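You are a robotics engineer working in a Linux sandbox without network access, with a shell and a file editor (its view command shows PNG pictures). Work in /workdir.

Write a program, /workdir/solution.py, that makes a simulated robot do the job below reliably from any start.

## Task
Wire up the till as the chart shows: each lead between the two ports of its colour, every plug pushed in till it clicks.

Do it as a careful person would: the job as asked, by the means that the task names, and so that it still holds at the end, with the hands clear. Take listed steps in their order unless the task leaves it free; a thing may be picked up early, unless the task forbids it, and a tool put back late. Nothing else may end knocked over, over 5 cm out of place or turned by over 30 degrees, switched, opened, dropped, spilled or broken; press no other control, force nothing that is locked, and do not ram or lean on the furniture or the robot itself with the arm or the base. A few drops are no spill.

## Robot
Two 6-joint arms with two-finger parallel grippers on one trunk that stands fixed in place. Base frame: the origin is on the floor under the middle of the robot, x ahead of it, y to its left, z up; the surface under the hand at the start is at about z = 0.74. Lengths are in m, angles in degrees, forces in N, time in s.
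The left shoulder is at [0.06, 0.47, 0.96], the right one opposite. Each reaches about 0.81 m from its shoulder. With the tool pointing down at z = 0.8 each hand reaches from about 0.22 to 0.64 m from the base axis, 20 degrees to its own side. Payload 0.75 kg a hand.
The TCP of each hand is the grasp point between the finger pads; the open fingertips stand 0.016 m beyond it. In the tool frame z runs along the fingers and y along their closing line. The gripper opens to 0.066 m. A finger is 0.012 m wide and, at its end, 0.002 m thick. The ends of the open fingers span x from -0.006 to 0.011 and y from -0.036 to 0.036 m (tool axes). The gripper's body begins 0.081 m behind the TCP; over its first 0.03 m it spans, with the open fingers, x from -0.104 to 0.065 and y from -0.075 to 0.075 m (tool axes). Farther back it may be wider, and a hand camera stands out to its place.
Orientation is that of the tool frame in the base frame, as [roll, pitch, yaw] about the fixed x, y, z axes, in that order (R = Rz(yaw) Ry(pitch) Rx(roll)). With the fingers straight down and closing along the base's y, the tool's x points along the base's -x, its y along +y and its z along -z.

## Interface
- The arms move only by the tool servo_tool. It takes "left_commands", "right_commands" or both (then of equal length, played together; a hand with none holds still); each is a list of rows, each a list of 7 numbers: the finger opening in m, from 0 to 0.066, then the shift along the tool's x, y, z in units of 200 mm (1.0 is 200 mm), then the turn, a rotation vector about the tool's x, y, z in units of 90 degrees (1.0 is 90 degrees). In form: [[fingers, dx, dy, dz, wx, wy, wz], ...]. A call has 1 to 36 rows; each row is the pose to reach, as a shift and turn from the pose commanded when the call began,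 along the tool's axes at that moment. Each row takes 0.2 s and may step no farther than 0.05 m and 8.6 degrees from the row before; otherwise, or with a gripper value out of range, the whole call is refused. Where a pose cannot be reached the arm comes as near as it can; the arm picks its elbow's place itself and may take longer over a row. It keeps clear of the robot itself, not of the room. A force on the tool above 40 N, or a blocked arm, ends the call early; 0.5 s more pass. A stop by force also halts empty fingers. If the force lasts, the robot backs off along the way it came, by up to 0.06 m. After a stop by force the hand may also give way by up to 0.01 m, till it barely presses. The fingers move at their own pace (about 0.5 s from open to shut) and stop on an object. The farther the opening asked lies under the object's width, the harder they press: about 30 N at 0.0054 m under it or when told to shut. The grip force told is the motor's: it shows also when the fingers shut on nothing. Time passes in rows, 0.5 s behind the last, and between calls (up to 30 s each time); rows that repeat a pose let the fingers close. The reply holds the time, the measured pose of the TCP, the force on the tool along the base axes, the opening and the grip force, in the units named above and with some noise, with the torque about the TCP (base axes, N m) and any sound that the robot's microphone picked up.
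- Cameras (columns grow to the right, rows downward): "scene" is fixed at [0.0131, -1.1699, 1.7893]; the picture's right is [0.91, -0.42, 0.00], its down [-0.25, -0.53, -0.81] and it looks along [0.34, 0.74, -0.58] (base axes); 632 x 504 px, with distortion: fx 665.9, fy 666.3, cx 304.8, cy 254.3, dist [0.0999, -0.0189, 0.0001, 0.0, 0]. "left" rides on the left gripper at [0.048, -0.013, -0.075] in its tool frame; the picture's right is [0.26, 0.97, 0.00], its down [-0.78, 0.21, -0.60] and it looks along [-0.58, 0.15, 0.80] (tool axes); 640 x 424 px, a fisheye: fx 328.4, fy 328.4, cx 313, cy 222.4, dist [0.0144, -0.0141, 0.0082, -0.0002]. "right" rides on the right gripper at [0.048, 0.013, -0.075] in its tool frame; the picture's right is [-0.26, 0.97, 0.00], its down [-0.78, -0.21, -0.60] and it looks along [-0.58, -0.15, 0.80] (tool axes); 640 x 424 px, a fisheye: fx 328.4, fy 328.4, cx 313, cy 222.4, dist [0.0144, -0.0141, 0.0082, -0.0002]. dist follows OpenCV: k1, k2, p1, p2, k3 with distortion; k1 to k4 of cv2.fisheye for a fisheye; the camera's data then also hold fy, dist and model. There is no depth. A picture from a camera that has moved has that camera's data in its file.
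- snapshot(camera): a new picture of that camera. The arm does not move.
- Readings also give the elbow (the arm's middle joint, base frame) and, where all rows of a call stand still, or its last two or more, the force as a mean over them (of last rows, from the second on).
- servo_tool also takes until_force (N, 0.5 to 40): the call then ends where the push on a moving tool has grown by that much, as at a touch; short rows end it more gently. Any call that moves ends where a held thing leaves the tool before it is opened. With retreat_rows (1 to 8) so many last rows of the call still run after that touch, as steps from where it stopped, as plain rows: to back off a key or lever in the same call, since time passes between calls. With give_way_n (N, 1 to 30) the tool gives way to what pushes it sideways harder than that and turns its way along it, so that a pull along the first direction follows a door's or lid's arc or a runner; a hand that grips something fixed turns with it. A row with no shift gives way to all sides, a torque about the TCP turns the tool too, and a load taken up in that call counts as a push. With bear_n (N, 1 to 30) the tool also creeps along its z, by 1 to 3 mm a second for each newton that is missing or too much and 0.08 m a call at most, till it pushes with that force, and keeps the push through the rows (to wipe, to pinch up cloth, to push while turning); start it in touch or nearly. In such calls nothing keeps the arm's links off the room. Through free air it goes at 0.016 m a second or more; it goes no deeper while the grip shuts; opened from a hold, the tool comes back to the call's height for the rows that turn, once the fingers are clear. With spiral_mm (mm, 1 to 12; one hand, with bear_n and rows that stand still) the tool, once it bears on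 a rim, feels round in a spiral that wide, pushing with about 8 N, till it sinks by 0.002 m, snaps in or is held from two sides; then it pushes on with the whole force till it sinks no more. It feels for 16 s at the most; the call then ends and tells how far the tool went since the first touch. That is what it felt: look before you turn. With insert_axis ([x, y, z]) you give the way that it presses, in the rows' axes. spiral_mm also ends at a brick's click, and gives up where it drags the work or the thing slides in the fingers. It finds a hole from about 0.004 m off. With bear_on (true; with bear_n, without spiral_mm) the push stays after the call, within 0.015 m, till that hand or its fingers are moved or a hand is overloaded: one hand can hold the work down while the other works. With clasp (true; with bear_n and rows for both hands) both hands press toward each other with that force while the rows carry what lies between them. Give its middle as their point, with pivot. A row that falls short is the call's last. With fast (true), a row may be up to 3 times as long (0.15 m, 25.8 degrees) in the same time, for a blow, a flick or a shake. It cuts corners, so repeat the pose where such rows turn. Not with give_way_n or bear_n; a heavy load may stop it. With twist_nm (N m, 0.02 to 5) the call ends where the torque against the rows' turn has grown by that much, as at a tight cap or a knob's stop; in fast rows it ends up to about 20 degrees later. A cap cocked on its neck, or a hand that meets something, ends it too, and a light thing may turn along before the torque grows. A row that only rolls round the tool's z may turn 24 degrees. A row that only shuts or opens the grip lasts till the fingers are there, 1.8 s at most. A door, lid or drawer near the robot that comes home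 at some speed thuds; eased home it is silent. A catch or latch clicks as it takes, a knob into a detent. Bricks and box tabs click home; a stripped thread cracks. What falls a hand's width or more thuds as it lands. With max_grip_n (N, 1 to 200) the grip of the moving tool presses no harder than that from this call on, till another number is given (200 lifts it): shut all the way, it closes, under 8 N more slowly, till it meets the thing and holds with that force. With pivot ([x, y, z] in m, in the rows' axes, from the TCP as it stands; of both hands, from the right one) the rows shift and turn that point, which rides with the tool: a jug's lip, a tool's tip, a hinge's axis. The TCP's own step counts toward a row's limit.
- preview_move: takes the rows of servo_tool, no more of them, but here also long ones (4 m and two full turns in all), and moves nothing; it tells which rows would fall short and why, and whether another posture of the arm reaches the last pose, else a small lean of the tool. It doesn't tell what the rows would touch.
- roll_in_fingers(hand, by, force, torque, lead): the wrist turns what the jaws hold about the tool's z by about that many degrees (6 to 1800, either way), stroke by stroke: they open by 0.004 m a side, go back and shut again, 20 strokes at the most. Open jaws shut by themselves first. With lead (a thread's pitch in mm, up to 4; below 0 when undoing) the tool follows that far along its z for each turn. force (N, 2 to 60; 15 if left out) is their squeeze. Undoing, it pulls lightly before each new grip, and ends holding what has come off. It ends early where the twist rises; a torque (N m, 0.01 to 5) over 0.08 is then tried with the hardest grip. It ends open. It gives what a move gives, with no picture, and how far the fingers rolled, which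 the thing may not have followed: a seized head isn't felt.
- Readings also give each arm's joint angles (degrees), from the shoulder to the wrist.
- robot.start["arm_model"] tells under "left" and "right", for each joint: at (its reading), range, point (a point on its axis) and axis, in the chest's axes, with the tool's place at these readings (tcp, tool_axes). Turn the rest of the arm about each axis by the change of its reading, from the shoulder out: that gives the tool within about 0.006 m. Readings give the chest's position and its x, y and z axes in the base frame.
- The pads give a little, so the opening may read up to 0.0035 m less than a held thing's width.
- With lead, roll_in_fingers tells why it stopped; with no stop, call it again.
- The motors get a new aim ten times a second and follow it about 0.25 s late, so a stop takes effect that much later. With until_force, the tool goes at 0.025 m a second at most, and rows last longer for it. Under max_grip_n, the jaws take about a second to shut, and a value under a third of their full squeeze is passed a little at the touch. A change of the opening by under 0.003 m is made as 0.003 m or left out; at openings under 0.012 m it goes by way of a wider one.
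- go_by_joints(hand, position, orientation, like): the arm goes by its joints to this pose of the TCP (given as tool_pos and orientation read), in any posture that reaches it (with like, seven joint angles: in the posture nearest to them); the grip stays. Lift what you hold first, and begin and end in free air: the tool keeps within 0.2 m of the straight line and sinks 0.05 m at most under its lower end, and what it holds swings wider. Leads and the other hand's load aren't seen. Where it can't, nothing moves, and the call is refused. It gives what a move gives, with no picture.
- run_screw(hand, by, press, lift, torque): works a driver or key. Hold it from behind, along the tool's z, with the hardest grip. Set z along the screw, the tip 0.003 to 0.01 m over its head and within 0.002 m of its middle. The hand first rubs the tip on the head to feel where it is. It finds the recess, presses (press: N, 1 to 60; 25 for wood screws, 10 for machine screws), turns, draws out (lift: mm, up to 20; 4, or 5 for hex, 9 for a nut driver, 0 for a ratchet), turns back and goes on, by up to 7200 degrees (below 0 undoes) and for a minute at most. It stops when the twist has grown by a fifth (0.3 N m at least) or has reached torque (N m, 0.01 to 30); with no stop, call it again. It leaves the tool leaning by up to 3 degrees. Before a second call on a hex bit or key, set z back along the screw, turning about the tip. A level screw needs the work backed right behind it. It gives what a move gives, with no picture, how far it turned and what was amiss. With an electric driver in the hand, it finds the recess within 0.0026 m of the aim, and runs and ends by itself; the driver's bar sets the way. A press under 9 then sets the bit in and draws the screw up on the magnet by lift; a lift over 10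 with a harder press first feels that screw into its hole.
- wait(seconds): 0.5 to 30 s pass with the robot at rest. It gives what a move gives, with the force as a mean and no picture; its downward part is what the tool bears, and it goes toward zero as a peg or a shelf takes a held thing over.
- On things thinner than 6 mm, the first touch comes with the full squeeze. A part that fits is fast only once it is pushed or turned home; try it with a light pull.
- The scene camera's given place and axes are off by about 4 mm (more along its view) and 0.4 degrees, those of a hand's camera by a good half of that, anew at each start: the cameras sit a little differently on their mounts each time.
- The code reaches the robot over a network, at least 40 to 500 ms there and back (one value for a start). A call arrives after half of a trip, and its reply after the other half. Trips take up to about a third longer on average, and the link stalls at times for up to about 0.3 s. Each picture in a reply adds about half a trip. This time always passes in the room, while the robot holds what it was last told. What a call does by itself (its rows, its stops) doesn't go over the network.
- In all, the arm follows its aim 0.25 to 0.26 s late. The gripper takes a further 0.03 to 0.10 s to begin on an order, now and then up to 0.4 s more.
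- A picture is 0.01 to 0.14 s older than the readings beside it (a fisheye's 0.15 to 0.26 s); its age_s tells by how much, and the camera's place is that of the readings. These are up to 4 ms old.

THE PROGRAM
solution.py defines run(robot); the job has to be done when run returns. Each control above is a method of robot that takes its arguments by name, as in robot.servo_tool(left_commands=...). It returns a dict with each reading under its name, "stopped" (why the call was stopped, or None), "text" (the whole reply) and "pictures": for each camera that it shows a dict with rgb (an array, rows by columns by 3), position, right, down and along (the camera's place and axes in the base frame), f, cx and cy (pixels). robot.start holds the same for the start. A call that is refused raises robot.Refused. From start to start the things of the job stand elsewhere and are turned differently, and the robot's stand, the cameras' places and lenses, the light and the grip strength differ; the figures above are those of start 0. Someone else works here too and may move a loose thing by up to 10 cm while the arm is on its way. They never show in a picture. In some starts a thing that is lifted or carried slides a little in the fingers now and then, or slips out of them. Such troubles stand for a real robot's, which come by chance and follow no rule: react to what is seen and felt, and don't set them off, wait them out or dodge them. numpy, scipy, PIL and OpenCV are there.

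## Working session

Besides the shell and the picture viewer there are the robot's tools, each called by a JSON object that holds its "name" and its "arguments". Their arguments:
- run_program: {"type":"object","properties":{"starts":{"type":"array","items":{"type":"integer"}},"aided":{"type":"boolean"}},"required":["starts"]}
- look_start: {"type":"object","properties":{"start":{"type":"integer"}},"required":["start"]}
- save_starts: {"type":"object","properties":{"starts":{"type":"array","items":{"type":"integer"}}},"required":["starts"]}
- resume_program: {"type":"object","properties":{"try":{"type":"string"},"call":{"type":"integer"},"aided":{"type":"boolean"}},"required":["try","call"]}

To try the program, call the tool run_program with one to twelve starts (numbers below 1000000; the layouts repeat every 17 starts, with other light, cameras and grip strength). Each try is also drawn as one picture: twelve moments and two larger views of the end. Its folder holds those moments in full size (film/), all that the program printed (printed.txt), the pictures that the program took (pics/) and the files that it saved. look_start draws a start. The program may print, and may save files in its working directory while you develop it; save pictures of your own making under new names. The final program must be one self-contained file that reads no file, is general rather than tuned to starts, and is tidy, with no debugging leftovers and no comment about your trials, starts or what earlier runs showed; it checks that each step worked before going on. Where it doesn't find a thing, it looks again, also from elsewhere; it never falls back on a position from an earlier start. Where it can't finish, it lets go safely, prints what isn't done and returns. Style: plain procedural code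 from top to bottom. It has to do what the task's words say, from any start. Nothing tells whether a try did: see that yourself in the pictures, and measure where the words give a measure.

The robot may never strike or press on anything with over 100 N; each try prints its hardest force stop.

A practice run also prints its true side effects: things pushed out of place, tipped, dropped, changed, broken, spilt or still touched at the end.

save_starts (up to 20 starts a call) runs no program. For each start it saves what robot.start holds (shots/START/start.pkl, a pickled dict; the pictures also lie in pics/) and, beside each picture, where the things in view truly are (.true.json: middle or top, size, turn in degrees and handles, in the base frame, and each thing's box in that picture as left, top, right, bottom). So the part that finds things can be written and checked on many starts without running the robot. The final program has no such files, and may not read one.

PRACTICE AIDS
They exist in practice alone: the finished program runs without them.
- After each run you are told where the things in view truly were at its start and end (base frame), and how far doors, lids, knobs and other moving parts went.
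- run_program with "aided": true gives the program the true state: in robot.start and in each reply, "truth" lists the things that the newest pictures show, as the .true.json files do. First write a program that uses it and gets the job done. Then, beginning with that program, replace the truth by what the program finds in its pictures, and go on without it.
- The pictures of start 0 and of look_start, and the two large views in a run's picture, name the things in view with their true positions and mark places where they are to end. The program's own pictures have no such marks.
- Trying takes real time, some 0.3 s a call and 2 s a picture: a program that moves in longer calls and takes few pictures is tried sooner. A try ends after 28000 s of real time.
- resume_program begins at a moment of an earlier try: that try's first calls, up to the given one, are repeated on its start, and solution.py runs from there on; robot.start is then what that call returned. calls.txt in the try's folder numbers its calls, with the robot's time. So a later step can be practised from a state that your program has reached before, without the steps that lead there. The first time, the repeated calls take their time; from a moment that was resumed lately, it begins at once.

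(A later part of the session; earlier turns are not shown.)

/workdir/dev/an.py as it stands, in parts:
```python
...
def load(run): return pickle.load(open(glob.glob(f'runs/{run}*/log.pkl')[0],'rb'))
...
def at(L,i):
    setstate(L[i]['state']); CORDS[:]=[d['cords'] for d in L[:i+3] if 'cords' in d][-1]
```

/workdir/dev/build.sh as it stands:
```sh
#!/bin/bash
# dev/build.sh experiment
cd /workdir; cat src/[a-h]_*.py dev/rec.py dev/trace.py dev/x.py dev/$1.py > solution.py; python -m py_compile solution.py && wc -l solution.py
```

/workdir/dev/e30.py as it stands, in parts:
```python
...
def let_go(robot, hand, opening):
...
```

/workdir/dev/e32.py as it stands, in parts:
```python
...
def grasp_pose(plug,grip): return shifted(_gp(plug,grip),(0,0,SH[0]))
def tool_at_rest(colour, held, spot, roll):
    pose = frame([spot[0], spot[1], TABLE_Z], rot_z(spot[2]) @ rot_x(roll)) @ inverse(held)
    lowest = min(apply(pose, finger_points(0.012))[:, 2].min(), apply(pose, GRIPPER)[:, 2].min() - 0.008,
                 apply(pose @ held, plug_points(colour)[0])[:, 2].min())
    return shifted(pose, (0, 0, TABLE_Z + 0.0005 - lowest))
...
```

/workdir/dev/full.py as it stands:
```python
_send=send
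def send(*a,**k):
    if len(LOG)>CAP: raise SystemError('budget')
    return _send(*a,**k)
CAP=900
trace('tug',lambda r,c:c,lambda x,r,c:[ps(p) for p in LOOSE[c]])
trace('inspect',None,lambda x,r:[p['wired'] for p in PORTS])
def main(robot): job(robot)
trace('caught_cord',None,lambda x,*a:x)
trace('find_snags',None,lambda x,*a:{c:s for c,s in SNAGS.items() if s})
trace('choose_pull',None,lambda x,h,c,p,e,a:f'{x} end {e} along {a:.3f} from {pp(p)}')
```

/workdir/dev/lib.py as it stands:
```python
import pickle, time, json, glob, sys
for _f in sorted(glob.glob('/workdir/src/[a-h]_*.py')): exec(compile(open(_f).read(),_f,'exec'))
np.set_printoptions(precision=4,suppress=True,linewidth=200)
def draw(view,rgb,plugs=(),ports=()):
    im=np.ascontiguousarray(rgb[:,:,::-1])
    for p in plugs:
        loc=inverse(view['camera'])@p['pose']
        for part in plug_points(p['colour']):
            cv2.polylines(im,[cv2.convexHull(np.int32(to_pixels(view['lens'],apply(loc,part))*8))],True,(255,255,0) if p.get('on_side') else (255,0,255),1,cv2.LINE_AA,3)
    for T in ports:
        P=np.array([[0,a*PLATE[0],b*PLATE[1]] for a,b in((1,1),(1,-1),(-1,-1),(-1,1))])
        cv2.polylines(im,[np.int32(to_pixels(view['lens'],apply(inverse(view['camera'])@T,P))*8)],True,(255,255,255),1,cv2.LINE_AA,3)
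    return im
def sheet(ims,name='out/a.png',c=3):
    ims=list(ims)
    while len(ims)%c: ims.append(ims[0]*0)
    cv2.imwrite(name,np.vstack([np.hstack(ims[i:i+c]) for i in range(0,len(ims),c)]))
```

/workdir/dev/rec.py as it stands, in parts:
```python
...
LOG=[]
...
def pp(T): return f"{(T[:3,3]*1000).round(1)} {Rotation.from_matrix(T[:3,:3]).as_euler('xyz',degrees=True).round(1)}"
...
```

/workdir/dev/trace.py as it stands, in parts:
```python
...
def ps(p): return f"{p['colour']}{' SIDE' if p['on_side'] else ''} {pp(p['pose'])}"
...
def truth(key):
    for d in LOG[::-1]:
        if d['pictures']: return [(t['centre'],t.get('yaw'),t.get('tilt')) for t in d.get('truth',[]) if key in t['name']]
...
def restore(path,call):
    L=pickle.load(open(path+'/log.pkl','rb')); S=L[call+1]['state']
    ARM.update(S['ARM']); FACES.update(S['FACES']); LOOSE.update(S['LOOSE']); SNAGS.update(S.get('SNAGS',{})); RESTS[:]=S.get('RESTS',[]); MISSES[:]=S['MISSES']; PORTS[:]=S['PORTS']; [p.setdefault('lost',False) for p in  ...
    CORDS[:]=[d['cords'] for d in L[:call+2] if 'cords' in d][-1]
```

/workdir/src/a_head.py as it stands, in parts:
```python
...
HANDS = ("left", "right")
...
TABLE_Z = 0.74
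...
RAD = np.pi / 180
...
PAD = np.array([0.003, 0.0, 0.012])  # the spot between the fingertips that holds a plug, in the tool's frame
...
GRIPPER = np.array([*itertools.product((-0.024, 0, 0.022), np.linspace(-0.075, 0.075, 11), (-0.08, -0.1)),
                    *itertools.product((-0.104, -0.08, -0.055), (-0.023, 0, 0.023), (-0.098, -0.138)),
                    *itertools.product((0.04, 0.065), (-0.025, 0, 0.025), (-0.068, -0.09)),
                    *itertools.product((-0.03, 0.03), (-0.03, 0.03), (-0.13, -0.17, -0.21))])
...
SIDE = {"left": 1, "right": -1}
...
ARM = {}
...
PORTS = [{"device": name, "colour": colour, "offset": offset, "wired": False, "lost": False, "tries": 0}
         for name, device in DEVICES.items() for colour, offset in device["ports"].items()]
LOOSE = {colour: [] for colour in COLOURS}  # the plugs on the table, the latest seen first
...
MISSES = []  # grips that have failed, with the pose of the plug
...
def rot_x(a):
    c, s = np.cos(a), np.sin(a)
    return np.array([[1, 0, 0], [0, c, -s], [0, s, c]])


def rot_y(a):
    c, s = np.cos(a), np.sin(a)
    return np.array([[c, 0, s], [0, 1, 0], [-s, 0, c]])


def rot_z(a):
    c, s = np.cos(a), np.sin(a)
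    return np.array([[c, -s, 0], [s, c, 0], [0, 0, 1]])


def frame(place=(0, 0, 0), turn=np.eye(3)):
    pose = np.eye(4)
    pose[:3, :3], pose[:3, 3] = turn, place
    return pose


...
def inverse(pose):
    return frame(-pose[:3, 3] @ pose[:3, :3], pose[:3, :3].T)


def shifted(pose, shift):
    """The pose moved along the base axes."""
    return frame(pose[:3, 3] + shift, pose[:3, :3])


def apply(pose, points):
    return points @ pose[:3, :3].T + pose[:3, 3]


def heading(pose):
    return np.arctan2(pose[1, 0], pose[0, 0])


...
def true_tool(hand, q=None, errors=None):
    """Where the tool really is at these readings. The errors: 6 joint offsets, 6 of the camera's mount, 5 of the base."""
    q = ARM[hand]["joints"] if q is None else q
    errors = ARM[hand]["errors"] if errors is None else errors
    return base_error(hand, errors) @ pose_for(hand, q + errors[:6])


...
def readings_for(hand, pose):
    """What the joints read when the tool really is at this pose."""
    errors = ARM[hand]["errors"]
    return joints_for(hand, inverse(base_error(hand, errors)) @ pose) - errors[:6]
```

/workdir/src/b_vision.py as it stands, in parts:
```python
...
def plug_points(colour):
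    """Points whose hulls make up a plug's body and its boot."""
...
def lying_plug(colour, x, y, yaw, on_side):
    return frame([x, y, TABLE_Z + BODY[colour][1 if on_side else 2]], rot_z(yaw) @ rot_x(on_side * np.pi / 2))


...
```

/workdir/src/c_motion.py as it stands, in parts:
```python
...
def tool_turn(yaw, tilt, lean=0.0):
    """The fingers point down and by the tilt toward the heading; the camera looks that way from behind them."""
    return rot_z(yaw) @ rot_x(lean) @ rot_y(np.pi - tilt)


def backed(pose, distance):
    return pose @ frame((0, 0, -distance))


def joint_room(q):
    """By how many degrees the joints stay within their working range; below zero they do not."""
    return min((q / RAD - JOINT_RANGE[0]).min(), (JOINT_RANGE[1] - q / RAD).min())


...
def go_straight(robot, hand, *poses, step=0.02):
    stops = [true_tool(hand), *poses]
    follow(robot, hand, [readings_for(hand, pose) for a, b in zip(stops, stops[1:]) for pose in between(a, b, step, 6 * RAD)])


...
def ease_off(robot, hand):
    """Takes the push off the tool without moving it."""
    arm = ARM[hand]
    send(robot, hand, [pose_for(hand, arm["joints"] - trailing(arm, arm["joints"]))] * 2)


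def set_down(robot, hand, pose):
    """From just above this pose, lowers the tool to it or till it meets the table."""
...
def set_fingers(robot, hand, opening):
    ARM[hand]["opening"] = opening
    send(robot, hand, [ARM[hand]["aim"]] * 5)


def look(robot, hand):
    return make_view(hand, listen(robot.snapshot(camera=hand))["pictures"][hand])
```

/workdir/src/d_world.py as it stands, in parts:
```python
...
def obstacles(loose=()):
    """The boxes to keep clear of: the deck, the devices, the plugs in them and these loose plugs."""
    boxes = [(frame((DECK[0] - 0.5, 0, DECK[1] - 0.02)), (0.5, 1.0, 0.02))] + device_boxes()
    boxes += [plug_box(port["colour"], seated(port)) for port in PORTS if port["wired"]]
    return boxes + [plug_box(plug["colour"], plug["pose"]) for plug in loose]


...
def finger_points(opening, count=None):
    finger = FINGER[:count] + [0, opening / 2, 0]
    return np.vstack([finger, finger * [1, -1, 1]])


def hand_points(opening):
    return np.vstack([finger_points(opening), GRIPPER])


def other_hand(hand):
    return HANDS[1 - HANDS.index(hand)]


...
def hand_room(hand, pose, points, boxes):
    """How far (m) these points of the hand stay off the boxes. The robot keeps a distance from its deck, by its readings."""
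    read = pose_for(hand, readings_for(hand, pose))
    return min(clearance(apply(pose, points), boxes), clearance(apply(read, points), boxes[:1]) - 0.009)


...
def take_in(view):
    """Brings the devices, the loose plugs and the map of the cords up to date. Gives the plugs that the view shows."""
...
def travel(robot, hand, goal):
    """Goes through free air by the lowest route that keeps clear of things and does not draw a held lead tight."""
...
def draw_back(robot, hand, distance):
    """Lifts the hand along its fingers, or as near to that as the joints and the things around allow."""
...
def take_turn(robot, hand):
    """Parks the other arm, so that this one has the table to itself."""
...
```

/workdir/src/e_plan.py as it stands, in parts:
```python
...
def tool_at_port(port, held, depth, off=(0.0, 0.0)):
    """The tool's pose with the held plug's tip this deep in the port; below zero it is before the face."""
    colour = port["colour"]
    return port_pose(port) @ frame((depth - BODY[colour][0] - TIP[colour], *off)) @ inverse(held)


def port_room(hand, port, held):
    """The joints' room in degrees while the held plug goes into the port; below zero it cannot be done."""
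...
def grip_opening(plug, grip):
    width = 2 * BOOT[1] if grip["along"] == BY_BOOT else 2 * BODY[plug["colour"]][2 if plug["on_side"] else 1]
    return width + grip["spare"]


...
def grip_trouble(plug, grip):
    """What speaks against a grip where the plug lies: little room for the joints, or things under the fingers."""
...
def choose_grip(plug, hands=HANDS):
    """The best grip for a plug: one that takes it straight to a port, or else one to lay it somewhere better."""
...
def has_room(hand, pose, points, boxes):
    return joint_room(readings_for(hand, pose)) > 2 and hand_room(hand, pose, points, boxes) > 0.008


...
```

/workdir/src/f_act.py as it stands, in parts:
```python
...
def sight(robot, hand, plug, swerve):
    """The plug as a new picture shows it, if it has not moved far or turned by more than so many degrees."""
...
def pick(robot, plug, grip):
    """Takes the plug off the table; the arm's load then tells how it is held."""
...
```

View /workdir/out/b.png

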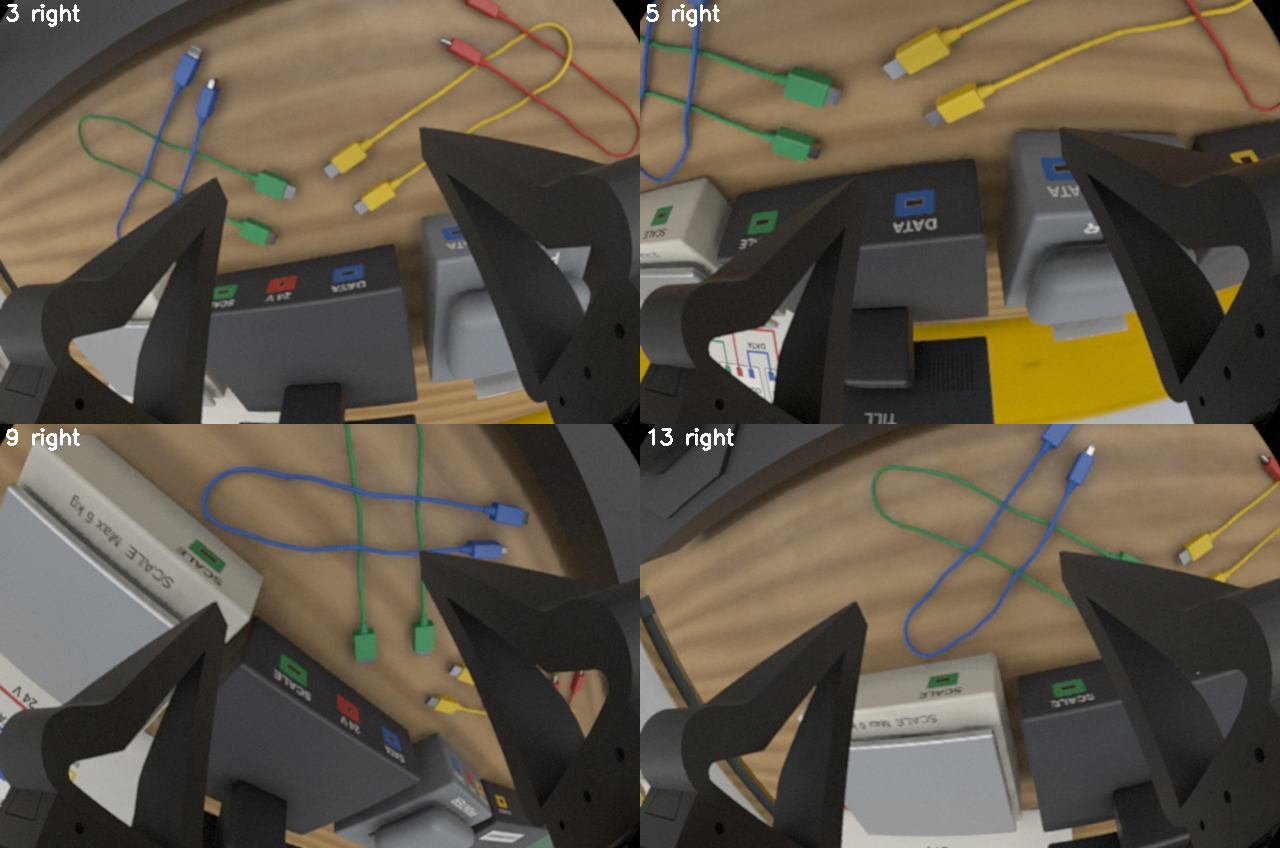

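```bash
cd /workdir && cat > dev/e33.py <<'EOF'
exec(open('/workdir/dev/full.py').read())
def pop():
    L=open('/workdir/dev/queue.txt').read().strip().split('\n'); open('/workdir/dev/queue.txt','w').write('\n'.join(L[1:])+'\n'); print('VARIANT',L[0]); return eval('dict('+L[0]+')')
BY_BOOT=-0.024
def tool_at(colour, held, pose):
    pose = pose @ inverse(held)
    lows = [apply(pose, finger_points(0.007))[:, 2].min(), apply(pose, GRIPPER)[:, 2].min() - 0.006, apply(pose @ held, plug_points(colour)[0])[:, 2].min()]
    return shifted(pose, (0, 0, TABLE_Z - min(lows))),np.array(lows)-min(lows)
def main(robot):
    V=pop(); restore('/workdir/runs/045_start2',428); MISSES.clear()
    plug=LOOSE['blue'][0]; grip=choose_grip(plug,['right']); pick(robot,plug,grip); hand='right'; held=ARM[hand]['load']['pose']
    rest=tool_at_rest('blue',held,(0.34,-0.04,-12*RAD),np.sign((true_tool(hand)@held)[2,1])*np.pi/2)
    travel(robot,hand,shifted(rest,(0,0,0.045))); go_straight(robot,hand,shifted(rest,(0,0,0.005)),step=0.012); set_down(robot,hand,shifted(rest,(0,0,0.001))); let_go(robot,hand,0.03)
    for want in V['ways']:
        plug=LOOSE['blue'][0]; best=(-99,None)
        for h in HANDS:
            for t in (0,10,20):
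                g=dict(hand=h,tilt=t,lean=34*want,reverse=False,along=BY_BOOT,spare=0.008,port=None); held=inverse(grasp_pose(plug,g))@plug['pose']
                rest,lows=tool_at('blue',held,plug['pose']@frame(turn=rot_x(-want*82*RAD)))
                best=max(best,(min(8,joint_room(readings_for(h,rest)),joint_room(readings_for(h,shifted(rest,(0,0,0.02)))))-grip_trouble(plug,g)-500*lows[2],g),key=lambda b:b[0])
        print(best); grip=best[1]
        if grip is None or best[0]<-8: continue
        hand=grip['hand']; arm=ARM[hand]; take_turn(robot,hand)
        arm['opening']=grip_opening(plug,grip); travel(robot,hand,backed(grasp_pose(plug,grip),0.07)); plug=sight(robot,hand,plug,180)
        go_straight(robot, hand, backed(grasp_pose(plug, grip), 0.022)); plug=sight(robot,hand,plug,20)
        plug['pose']=lying_plug('blue',*plug['pose'][:2,3],heading(plug['pose']),True); pose=grasp_pose(plug,grip)
        go_straight(robot, hand, backed(pose, 0.012), backed(pose, 0.004), step=0.006); set_down(robot, hand, pose); set_fingers(robot, hand, 0.0)
        held=inverse(pose)@plug['pose']; held[1,3]=0; look(robot,hand); print('w',arm['width'],len(LOG)-1)
        steps=[shifted(tool_at('blue',held,plug['pose']@frame(turn=rot_x(-want*a*RAD)))[0],(0,0,0.008)) for a in np.linspace(0,82,9)]
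        rest,lows=tool_at('blue',held,plug['pose']@frame(turn=rot_x(-want*82*RAD))); print(lows)
        go_straight(robot,hand,*steps); set_down(robot,hand,shifted(rest,(0,0,-0.001)))
        look(robot,hand); print('at',len(LOG)-1,pp(true_tool(hand)),ARM[hand]['force'],truth('blue plug'))
        for o in (0.013,0.02):
            set_fingers(robot, hand, o); look(robot,hand); print('open',o,len(LOG)-1,pp(true_tool(hand)),truth('blue plug'))
        ease_off(robot,hand); draw_back(robot, hand, 0.06)
        take_in(look(robot, hand)); print('back',len(LOG)-1,truth('blue plug'),[ps(p) for p in LOOSE['blue']])
        if min(t[0][2] for t in truth('blue plug'))<0.7475: break
EOF
cat > dev/queue.txt <<'EOF'
ways=(1,-1,1)
EOF
dev/build.sh e33
```

```text
1803 solution.py
```

{"name": "resume_program", "arguments": {"try": "045_start2", "call": 428, "aided": true}}

```text
start 2: the program ran to its end; ended at 925 s after 20 calls; force stops 0; side effects: none; picture: runs/070_start2/film.png
truly, at the start (base frame, m): yellow lead middle [0.303, 0.096, 0.743]; yellow plug middle [0.338, -0.047, 0.746], turned -157.0 degrees; yellow plug middle [0.382, -0.028, 0.746], turned -157.0 degrees; red lead middle [0.325, 0.211, 0.744]; red plug middle [0.223, 0.107, 0.747], turned 145.0 degrees; red plug middle [0.263, 0.079, 0.748], turned 142.0 degrees; blue lead middle [0.324, -0.272, 0.745]; blue plug middle [0.211, -0.171, 0.747], turned 42.0 degrees; blue plug middle [0.248, -0.16, 0.749], turned 156.0 degrees; green lead middle [0.28, -0.256, 0.743]; green plug middle [0.346, -0.127, 0.746], turned -37.0 degrees; green plug middle [0.393, -0.163, 0.746], turned -39.0 degrees; till computer middle [0.54, -0.14, 0.868], turned -90.0 degrees; receipt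 printer middle [0.512, 0.083, 0.807], turned -95.0 degrees; cash drawer middle [0.544, 0.341, 0.785], turned -79.0 degrees; counter scale middle [0.503, -0.384, 0.788], turned -92.0 degrees
truly, at the end (base frame, m): yellow lead middle [0.272, 0.165, 0.756]; yellow plug middle [0.414, 0.136, 0.785], turned -91.0 degrees; yellow plug middle [0.408, 0.227, 0.785], turned -78.0 degrees; red lead middle [0.264, 0.178, 0.753]; red plug middle [0.187, 0.07, 0.747], turned -177.0 degrees; red plug middle [0.411, 0.086, 0.785], turned -92.0 degrees; blue lead middle [0.277, 0.087, 0.756]; blue plug middle [0.408, 0.038, 0.784], turned -97.0 degrees; blue plug middle [0.348, -0.036, 0.748], turned 99.0 degrees; green lead middle [0.269, -0.252, 0.76]; green plug middle [0.424, -0.21, 0.785], turned -90.0 degrees; green plug middle [0.389, -0.325, 0.784], turned -93.0 degrees; receipt printer middle [0.516, 0.082, 0.807], turned -93.0 degrees; till computer middle [0.54, -0.14, 0.868], turned -90.0 degrees; cash drawer middle [0.544, 0.341, 0.785], turned -79.0 degrees; counter scale middle [0.503, -0.384, 0.788], turned -92.0 degrees
VARIANT ways=(1,-1,1)
[0] t=897.6 pick blue SIDE [ 269.5 -131.2  748.4] [ 90.1  -0.3 -55. ] right t0 l0 a-4 s14 -> None 3.5
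[2]    sight -> blue SIDE [ 270.  -132.7  748. ] [ 89.3  -1.9 -55.3] rim 0.086 [([0.408, 0.038, 0.784], -97.0, 92), ([0.276, -0.13, 0.748], 65.0, 90)]
[4]    sight -> blue SIDE [ 269.9 -132.6  748.1] [ 88.9   0.3 -55.9] rim 0.085 [([0.408, 0.038, 0.784], -97.0, 92), ([0.276, -0.13, 0.748], 65.0, 90)]
[11]    caught_cord -> False
[11]    check_load -> True [-1.5  0.7  7.2] tilt 0.8 side True firm False w 0.0118
[11]    pick -> [-1.5  0.7  7.2] tilt 0.8 side True firm True w 0.0118
(np.float64(-18.640470974585128), {'hand': 'right', 'tilt': 0, 'lean': 34, 'reverse': False, 'along': -0.024, 'spare': 0.008, 'port': None})
(np.float64(-17.641687343120566), {'hand': 'left', 'tilt': 10, 'lean': -34, 'reverse': False, 'along': -0.024, 'spare': 0.008, 'port': None})
(np.float64(-18.640470974585128), {'hand': 'right', 'tilt': 0, 'lean': 34, 'reverse': False, 'along': -0.024, 'spare': 0.008, 'port': None})
```

```bash
cd /workdir && grep -vE "sight ->|caught_cord|check_load" runs/070*/printed.txt | cut -c1-250 | sed 's/(\[0.408, 0.038, 0.784\], -97.0, 92), //'
```

```text
VARIANT ways=(1,-1,1)
[0] t=897.6 pick blue SIDE [ 269.5 -131.2  748.4] [ 90.1  -0.3 -55. ] right t0 l0 a-4 s14 -> None 3.5
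[11]    pick -> [-1.5  0.7  7.2] tilt 0.8 side True firm True w 0.0118
(np.float64(-18.640470974585128), {'hand': 'right', 'tilt': 0, 'lean': 34, 'reverse': False, 'along': -0.024, 'spare': 0.008, 'port': None})
(np.float64(-17.641687343120566), {'hand': 'left', 'tilt': 10, 'lean': -34, 'reverse': False, 'along': -0.024, 'spare': 0.008, 'port': None})
(np.float64(-18.640470974585128), {'hand': 'right', 'tilt': 0, 'lean': 34, 'reverse': False, 'along': -0.024, 'spare': 0.008, 'port': None})
```

```bash
cd /workdir && cat > dev/t60.py <<'EOF'
exec(open('dev/an.py').read())
L=load('045_start2'); at(L,428)
for h in HANDS:
  print(h)
  for x,y in itertools.product((0.28,0.33),(-0.15,-0.1,-0.05,0,0.05)):
    out=[]
    for yaw in (-75,-55,-35,-15,15,45):
        ok=[l for l in range(-48,49,4) if has_room(h,backed(frame((x,y,0.745),tool_turn(yaw*RAD,0,l*RAD)),0.012),hand_points(0.02),obstacles())]
        out.append(f'{yaw}:{min(ok)}..{max(ok)}' if ok else f'{yaw}:--')
    print(x,y,*[o.ljust(14) for o in out])
EOF
python dev/t60.py
```

```text
left
0.28 -0.15 -75:--         -55:--         -35:--         -15:-48..-28   15:-40..-24    45:-24..-24   
0.28 -0.1 -75:--         -55:--         -35:-44..-16   -15:-48..-12   15:-36..-8     45:-24..-8    
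0.28 -0.05 -75:-20..8     -55:-32..12    -35:-32..8     -15:-44..4     15:-32..4      45:-24..4     
0.28 0 -75:-20..8     -55:-20..12    -35:-28..28    -15:-44..20    15:-28..16     45:-20..16    
0.28 0.05 -75:-20..8     -55:-20..12    -35:-28..28    -15:-48..36    15:-24..28     45:-20..28    
0.33 -0.15 -75:--         -55:--         -35:--         -15:--         15:-44..-28    45:-44..-32   
0.33 -0.1 -75:--         -55:--         -35:--         -15:-28..-20   15:-28..-16    45:-40..-16   
0.33 -0.05 -75:0..36      -55:-12..0     -35:-16..0     -15:-20..0     15:-36..0      45:-44..0     
0.33 0 -75:-4..44     -55:-4..36     -35:-8..20     -15:-8..12     15:-40..12     45:-40..12    
0.33 0.05 -75:4..44      -55:4..48      -35:-8..40     -15:-12..28    15:-36..8      45:-24..-4    
right
0.28 -0.15 -75:-44..8     -55:-44..12    -35:-44..12    -15:-48..16    15:-48..48     45:-16..32    
0.28 -0.1 -75:-44..8     -55:-40..12    -35:-40..16    -15:-40..20    15:-48..48     45:-12..44    
0.28 -0.05 -75:-36..8     -55:-32..8     -35:-28..20    -15:-28..20    15:-36..48     45:-12..44    
0.28 0 -75:-20..8     -55:-20..8     -35:-16..24    -15:-16..24    15:-20..48     45:-12..28    
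0.28 0.05 -75:-8..8      -55:-4..8      -35:-4..24     -15:-4..28     15:-4..48      45:-12..32    
0.33 -0.15 -75:-8..44     -55:-16..16    -35:-28..16    -15:-28..32    15:-48..28     45:-48..20    
0.33 -0.1 -75:-8..44     -55:-16..24    -35:-28..20    -15:-28..24    15:-28..28     45:-48..20    
0.33 -0.05 -75:-8..44     -55:-12..40    -35:-16..24    -15:-20..28    15:-24..28     45:-48..20    
0.33 0 -75:-4..44     -55:-4..44     -35:-8..28     -15:-8..28     15:-12..28     45:-28..12    
0.33 0.05 -75:4..28      -55:4..44      -35:0..32      -15:0..32      15:0..8        45:--         
```

```bash
cd /workdir && cat > dev/t61.py <<'EOF'
exec(open('dev/an.py').read())
for run in ('045_start2','045_start10'):
  L=load(run); at(L,40)
  for p in PORTS:
    if p['colour']=='red': continue
    for h in HANDS:
      out=[]
      for tilt in (0,10,20,30,40):
        ok=[]
        for l in range(-72,73,4):
            T=tool_turn(0,tilt*RAD,l*RAD); held=inverse(frame(-T@PAD+[BY_BOOT,0,0],T))
            if port_room(h,p,held)>0 and apply(tool_at_port(p,held,0),GRIPPER)[:,2].min()>TABLE_Z+0.008: ok.append(l)
        out.append(f'{tilt}:{min(ok)}..{max(ok)}({len(ok)})' if ok else f'{tilt}:--')
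      print(run[4:],p['device'][:7].ljust(8),p['colour'].ljust(7),h.ljust(6),*[o.ljust(16) for o in out])
EOF
python dev/t61.py
```

```text
start2 cash dr  yellow  left   0:-44..16(16)    10:-16..36(14)   20:-16..44(16)   30:-16..60(20)   40:-16..60(20)  
start2 cash dr  yellow  right  0:--             10:--            20:--            30:--            40:--           
start2 printer  yellow  left   0:-12..28(11)    10:-40..36(20)   20:-16..60(20)   30:-16..64(21)   40:-16..60(20)  
start2 printer  yellow  right  0:--             10:28..36(3)     20:24..40(5)     30:24..44(6)     40:28..44(5)    
start2 printer  blue    left   0:-28..20(13)    10:-36..28(17)   20:-20..32(14)   30:-24..40(17)   40:-24..48(19)  
start2 printer  blue    right  0:4..48(12)      10:0..32(9)      20:-4..32(10)    30:-8..36(12)    40:-12..36(13)  
start2 till     blue    left   0:-28..-16(4)    10:-32..-12(6)   20:-32..-4(8)    30:-36..0(10)    40:-36..0(10)   
start2 till     blue    right  0:-24..56(21)    10:-28..40(18)   20:-36..20(15)   30:-44..20(17)   40:-48..24(19)  
start2 till     green   left   0:--             10:--            20:--            30:--            40:--           
start2 till     green   right  0:-56..20(20)    10:-56..20(20)   20:-60..8(18)    30:-64..8(19)    40:-60..8(18)   
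start2 scale    green   left   0:--             10:--            20:--            30:--            40:--           
start2 scale    green   right  0:-56..48(27)    10:-60..52(29)   20:-64..0(17)    30:-64..4(18)    40:-60..-4(15)  Traceback (most recent call last):
  File "/workdir/dev/t61.py", line 12, in <module>
    if port_room(h,p,held)>0 and apply(tool_at_port(p,held,0),GRIPPER)[:,2].min()>TABLE_Z+0.008: ok.append(l)
       ~~~~~~~~~^^^^^^^^^^
  File "/workdir/src/e_plan.py", line 11, in port_room
    home = tool_at_port(port, held, TIP[port["colour"]])
  File "/workdir/src/e_plan.py", line 6, in tool_at_port
    return port_pose(port) @ frame((depth - BODY[colour][0] - TIP[colour], *off)) @ inverse(held)
           ~~~~~~~~~^^^^^^
  File "/workdir/src/d_world.py", line 4, in port_pose
    return FACES[port["device"]] @ frame((0, port["offset"], 0))
           ~~~~~^^^^^^^^^^^^^^^^
KeyError: 'cash drawer'
```

```bash
cd /workdir && cat > dev/t62.py <<'EOF'
exec(open('dev/an.py').read())
L=load('045_start2'); at(L,428)
def held(tilt,along): T=tool_turn(0,tilt*RAD); return inverse(frame(-T@PAD+[along,0,0],T))
# gap between the hands, plug frame = identity, taker upright
for gt in (25,35,45):
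  for al in (-0.028,-0.035,-0.045):
    out=[]
    for tt,ta in ((10,0.003),(15,0),(20,0),(25,-0.004)):
      for s in (1,):
        G=frame(turn=rot_x(s*np.pi/2))@inverse(held(gt,al)); A=inverse(held(tt,ta))
        f=cdist(apply(G,finger_points(0.004)),apply(A,finger_points(0.03))).min()
        b=cdist(apply(G,hand_points(0.004)),apply(A,GRIPPER)).min(); c=cdist(apply(G,GRIPPER),apply(A,hand_points(0.03))).min()
        out.append(f'{tt}: {f*1000:.0f} {min(b,c)*1000:.0f}')
    print(gt,al,' | '.join(out))
boxes=obstacles(); pts=hand_points(0.03)
for giver in HANDS:
  taker=other_hand(giver); R=[]
  for x,y,z,yaw,pitch,roll in itertools.product((0.28,0.32,0.36),(-0.08,0,0.08),(0.82,0.86,0.9),(-30,0,30),(0,20,40),(30,45,60)):
    P=frame((x,y,z),rot_z(yaw*RAD)@rot_y(pitch*RAD)@rot_x(-SIDE[taker]*roll*RAD))
    A=P@inverse(held(15,0)); G=P@frame(turn=rot_x(SIDE[taker]*np.pi/2))@inverse(held(40,-0.035))
    r=min(joint_room(readings_for(h,backed(T,b))) for h,T in ((taker,A),(giver,G)) for b in (0,0.05))
    if r>0: R.append((round(r),round(1000*min(hand_room(h,T,pts,boxes) for h,T in ((taker,A),(giver,G)))),x,y,z,yaw,pitch,roll))
  print(giver,len(R)); 
  for z in (0.82,0.86,0.9): print(*sorted([r for r in R if r[4]==z and r[1]>15],reverse=True)[:6],sep='\n')
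EOF
python dev/t62.py
```

```text
25 -0.028 10: 10 26 | 15: 6 22 | 20: 4 18 | 25: 1 10
25 -0.035 10: 15 29 | 15: 10 23 | 20: 7 20 | 25: 4 15
25 -0.045 10: 23 36 | 15: 18 28 | 20: 14 23 | 25: 9 20
35 -0.028 10: 13 34 | 15: 9 25 | 20: 6 19 | 25: 2 16
35 -0.035 10: 20 39 | 15: 14 30 | 20: 12 23 | 25: 6 17
35 -0.045 10: 28 44 | 15: 22 36 | 20: 18 29 | 25: 12 19
45 -0.028 10: 16 39 | 15: 11 32 | 20: 10 24 | 25: 4 17
45 -0.035 10: 22 41 | 15: 17 33 | 20: 15 25 | 25: 9 16
45 -0.045 10: 31 44 | 15: 25 35 | 20: 23 27 | 25: 16 18
left 348
(23, 49, 0.32, 0.08, 0.82, -30, 40, 30)
(20, 47, 0.32, 0, 0.82, -30, 40, 30)
(20, 43, 0.32, -0.08, 0.82, -30, 40, 30)
(20, 29, 0.36, 0.08, 0.82, -30, 40, 30)
(19, 53, 0.28, 0.08, 0.82, -30, 40, 30)
(16, 53, 0.28, -0.08, 0.82, -30, 40, 30)
(30, 55, 0.32, 0, 0.86, 30, 20, 60)
(29, 28, 0.28, 0, 0.86, 30, 40, 60)
(29, 28, 0.28, -0.08, 0.86, 30, 40, 60)
(28, 53, 0.36, 0, 0.86, -30, 40, 30)
(28, 53, 0.36, -0.08, 0.86, -30, 40, 30)
(27, 71, 0.32, 0.08, 0.86, -30, 40, 30)
(35, 75, 0.32, 0, 0.9, 30, 20, 60)
(33, 80, 0.36, 0, 0.9, -30, 40, 30)
(33, 66, 0.28, 0, 0.9, 30, 40, 60)
(32, 101, 0.32, 0.08, 0.9, -30, 40, 30)
(32, 88, 0.36, -0.08, 0.9, -30, 40, 30)
(31, 80, 0.28, 0, 0.9, 30, 20, 60)
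right 351
(26, 21, 0.36, 0.08, 0.82, 30, 40, 30)
(25, 31, 0.32, -0.08, 0.82, 30, 40, 30)
(22, 36, 0.32, 0.08, 0.82, 30, 40, 30)
(22, 36, 0.32, 0, 0.82, 30, 40, 30)
(21, 55, 0.28, -0.08, 0.82, 30, 40, 30)
(17, 54, 0.28, 0.08, 0.82, 30, 40, 30)
(30, 38, 0.36, 0, 0.86, 30, 40, 30)
(29, 56, 0.36, 0.08, 0.86, 30, 40, 30)
(29, 54, 0.32, -0.08, 0.86, 30, 40, 30)
(29, 23, 0.28, 0.08, 0.86, -30, 40, 60)
(25, 79, 0.28, -0.08, 0.86, 30, 40, 30)
(25, 69, 0.32, 0.08, 0.86, 30, 40, 30)
(34, 53, 0.32, 0, 0.9, -30, 20, 60)
(33, 81, 0.36, 0.08, 0.9, 30, 40, 30)
(33, 73, 0.36, 0, 0.9, 30, 40, 30)
(33, 38, 0.28, 0, 0.9, -30, 40, 60)
(32, 89, 0.32, -0.08, 0.9, 30, 40, 30)
(31, 42, 0.28, 0.08, 0.9, -30, 40, 60)
```

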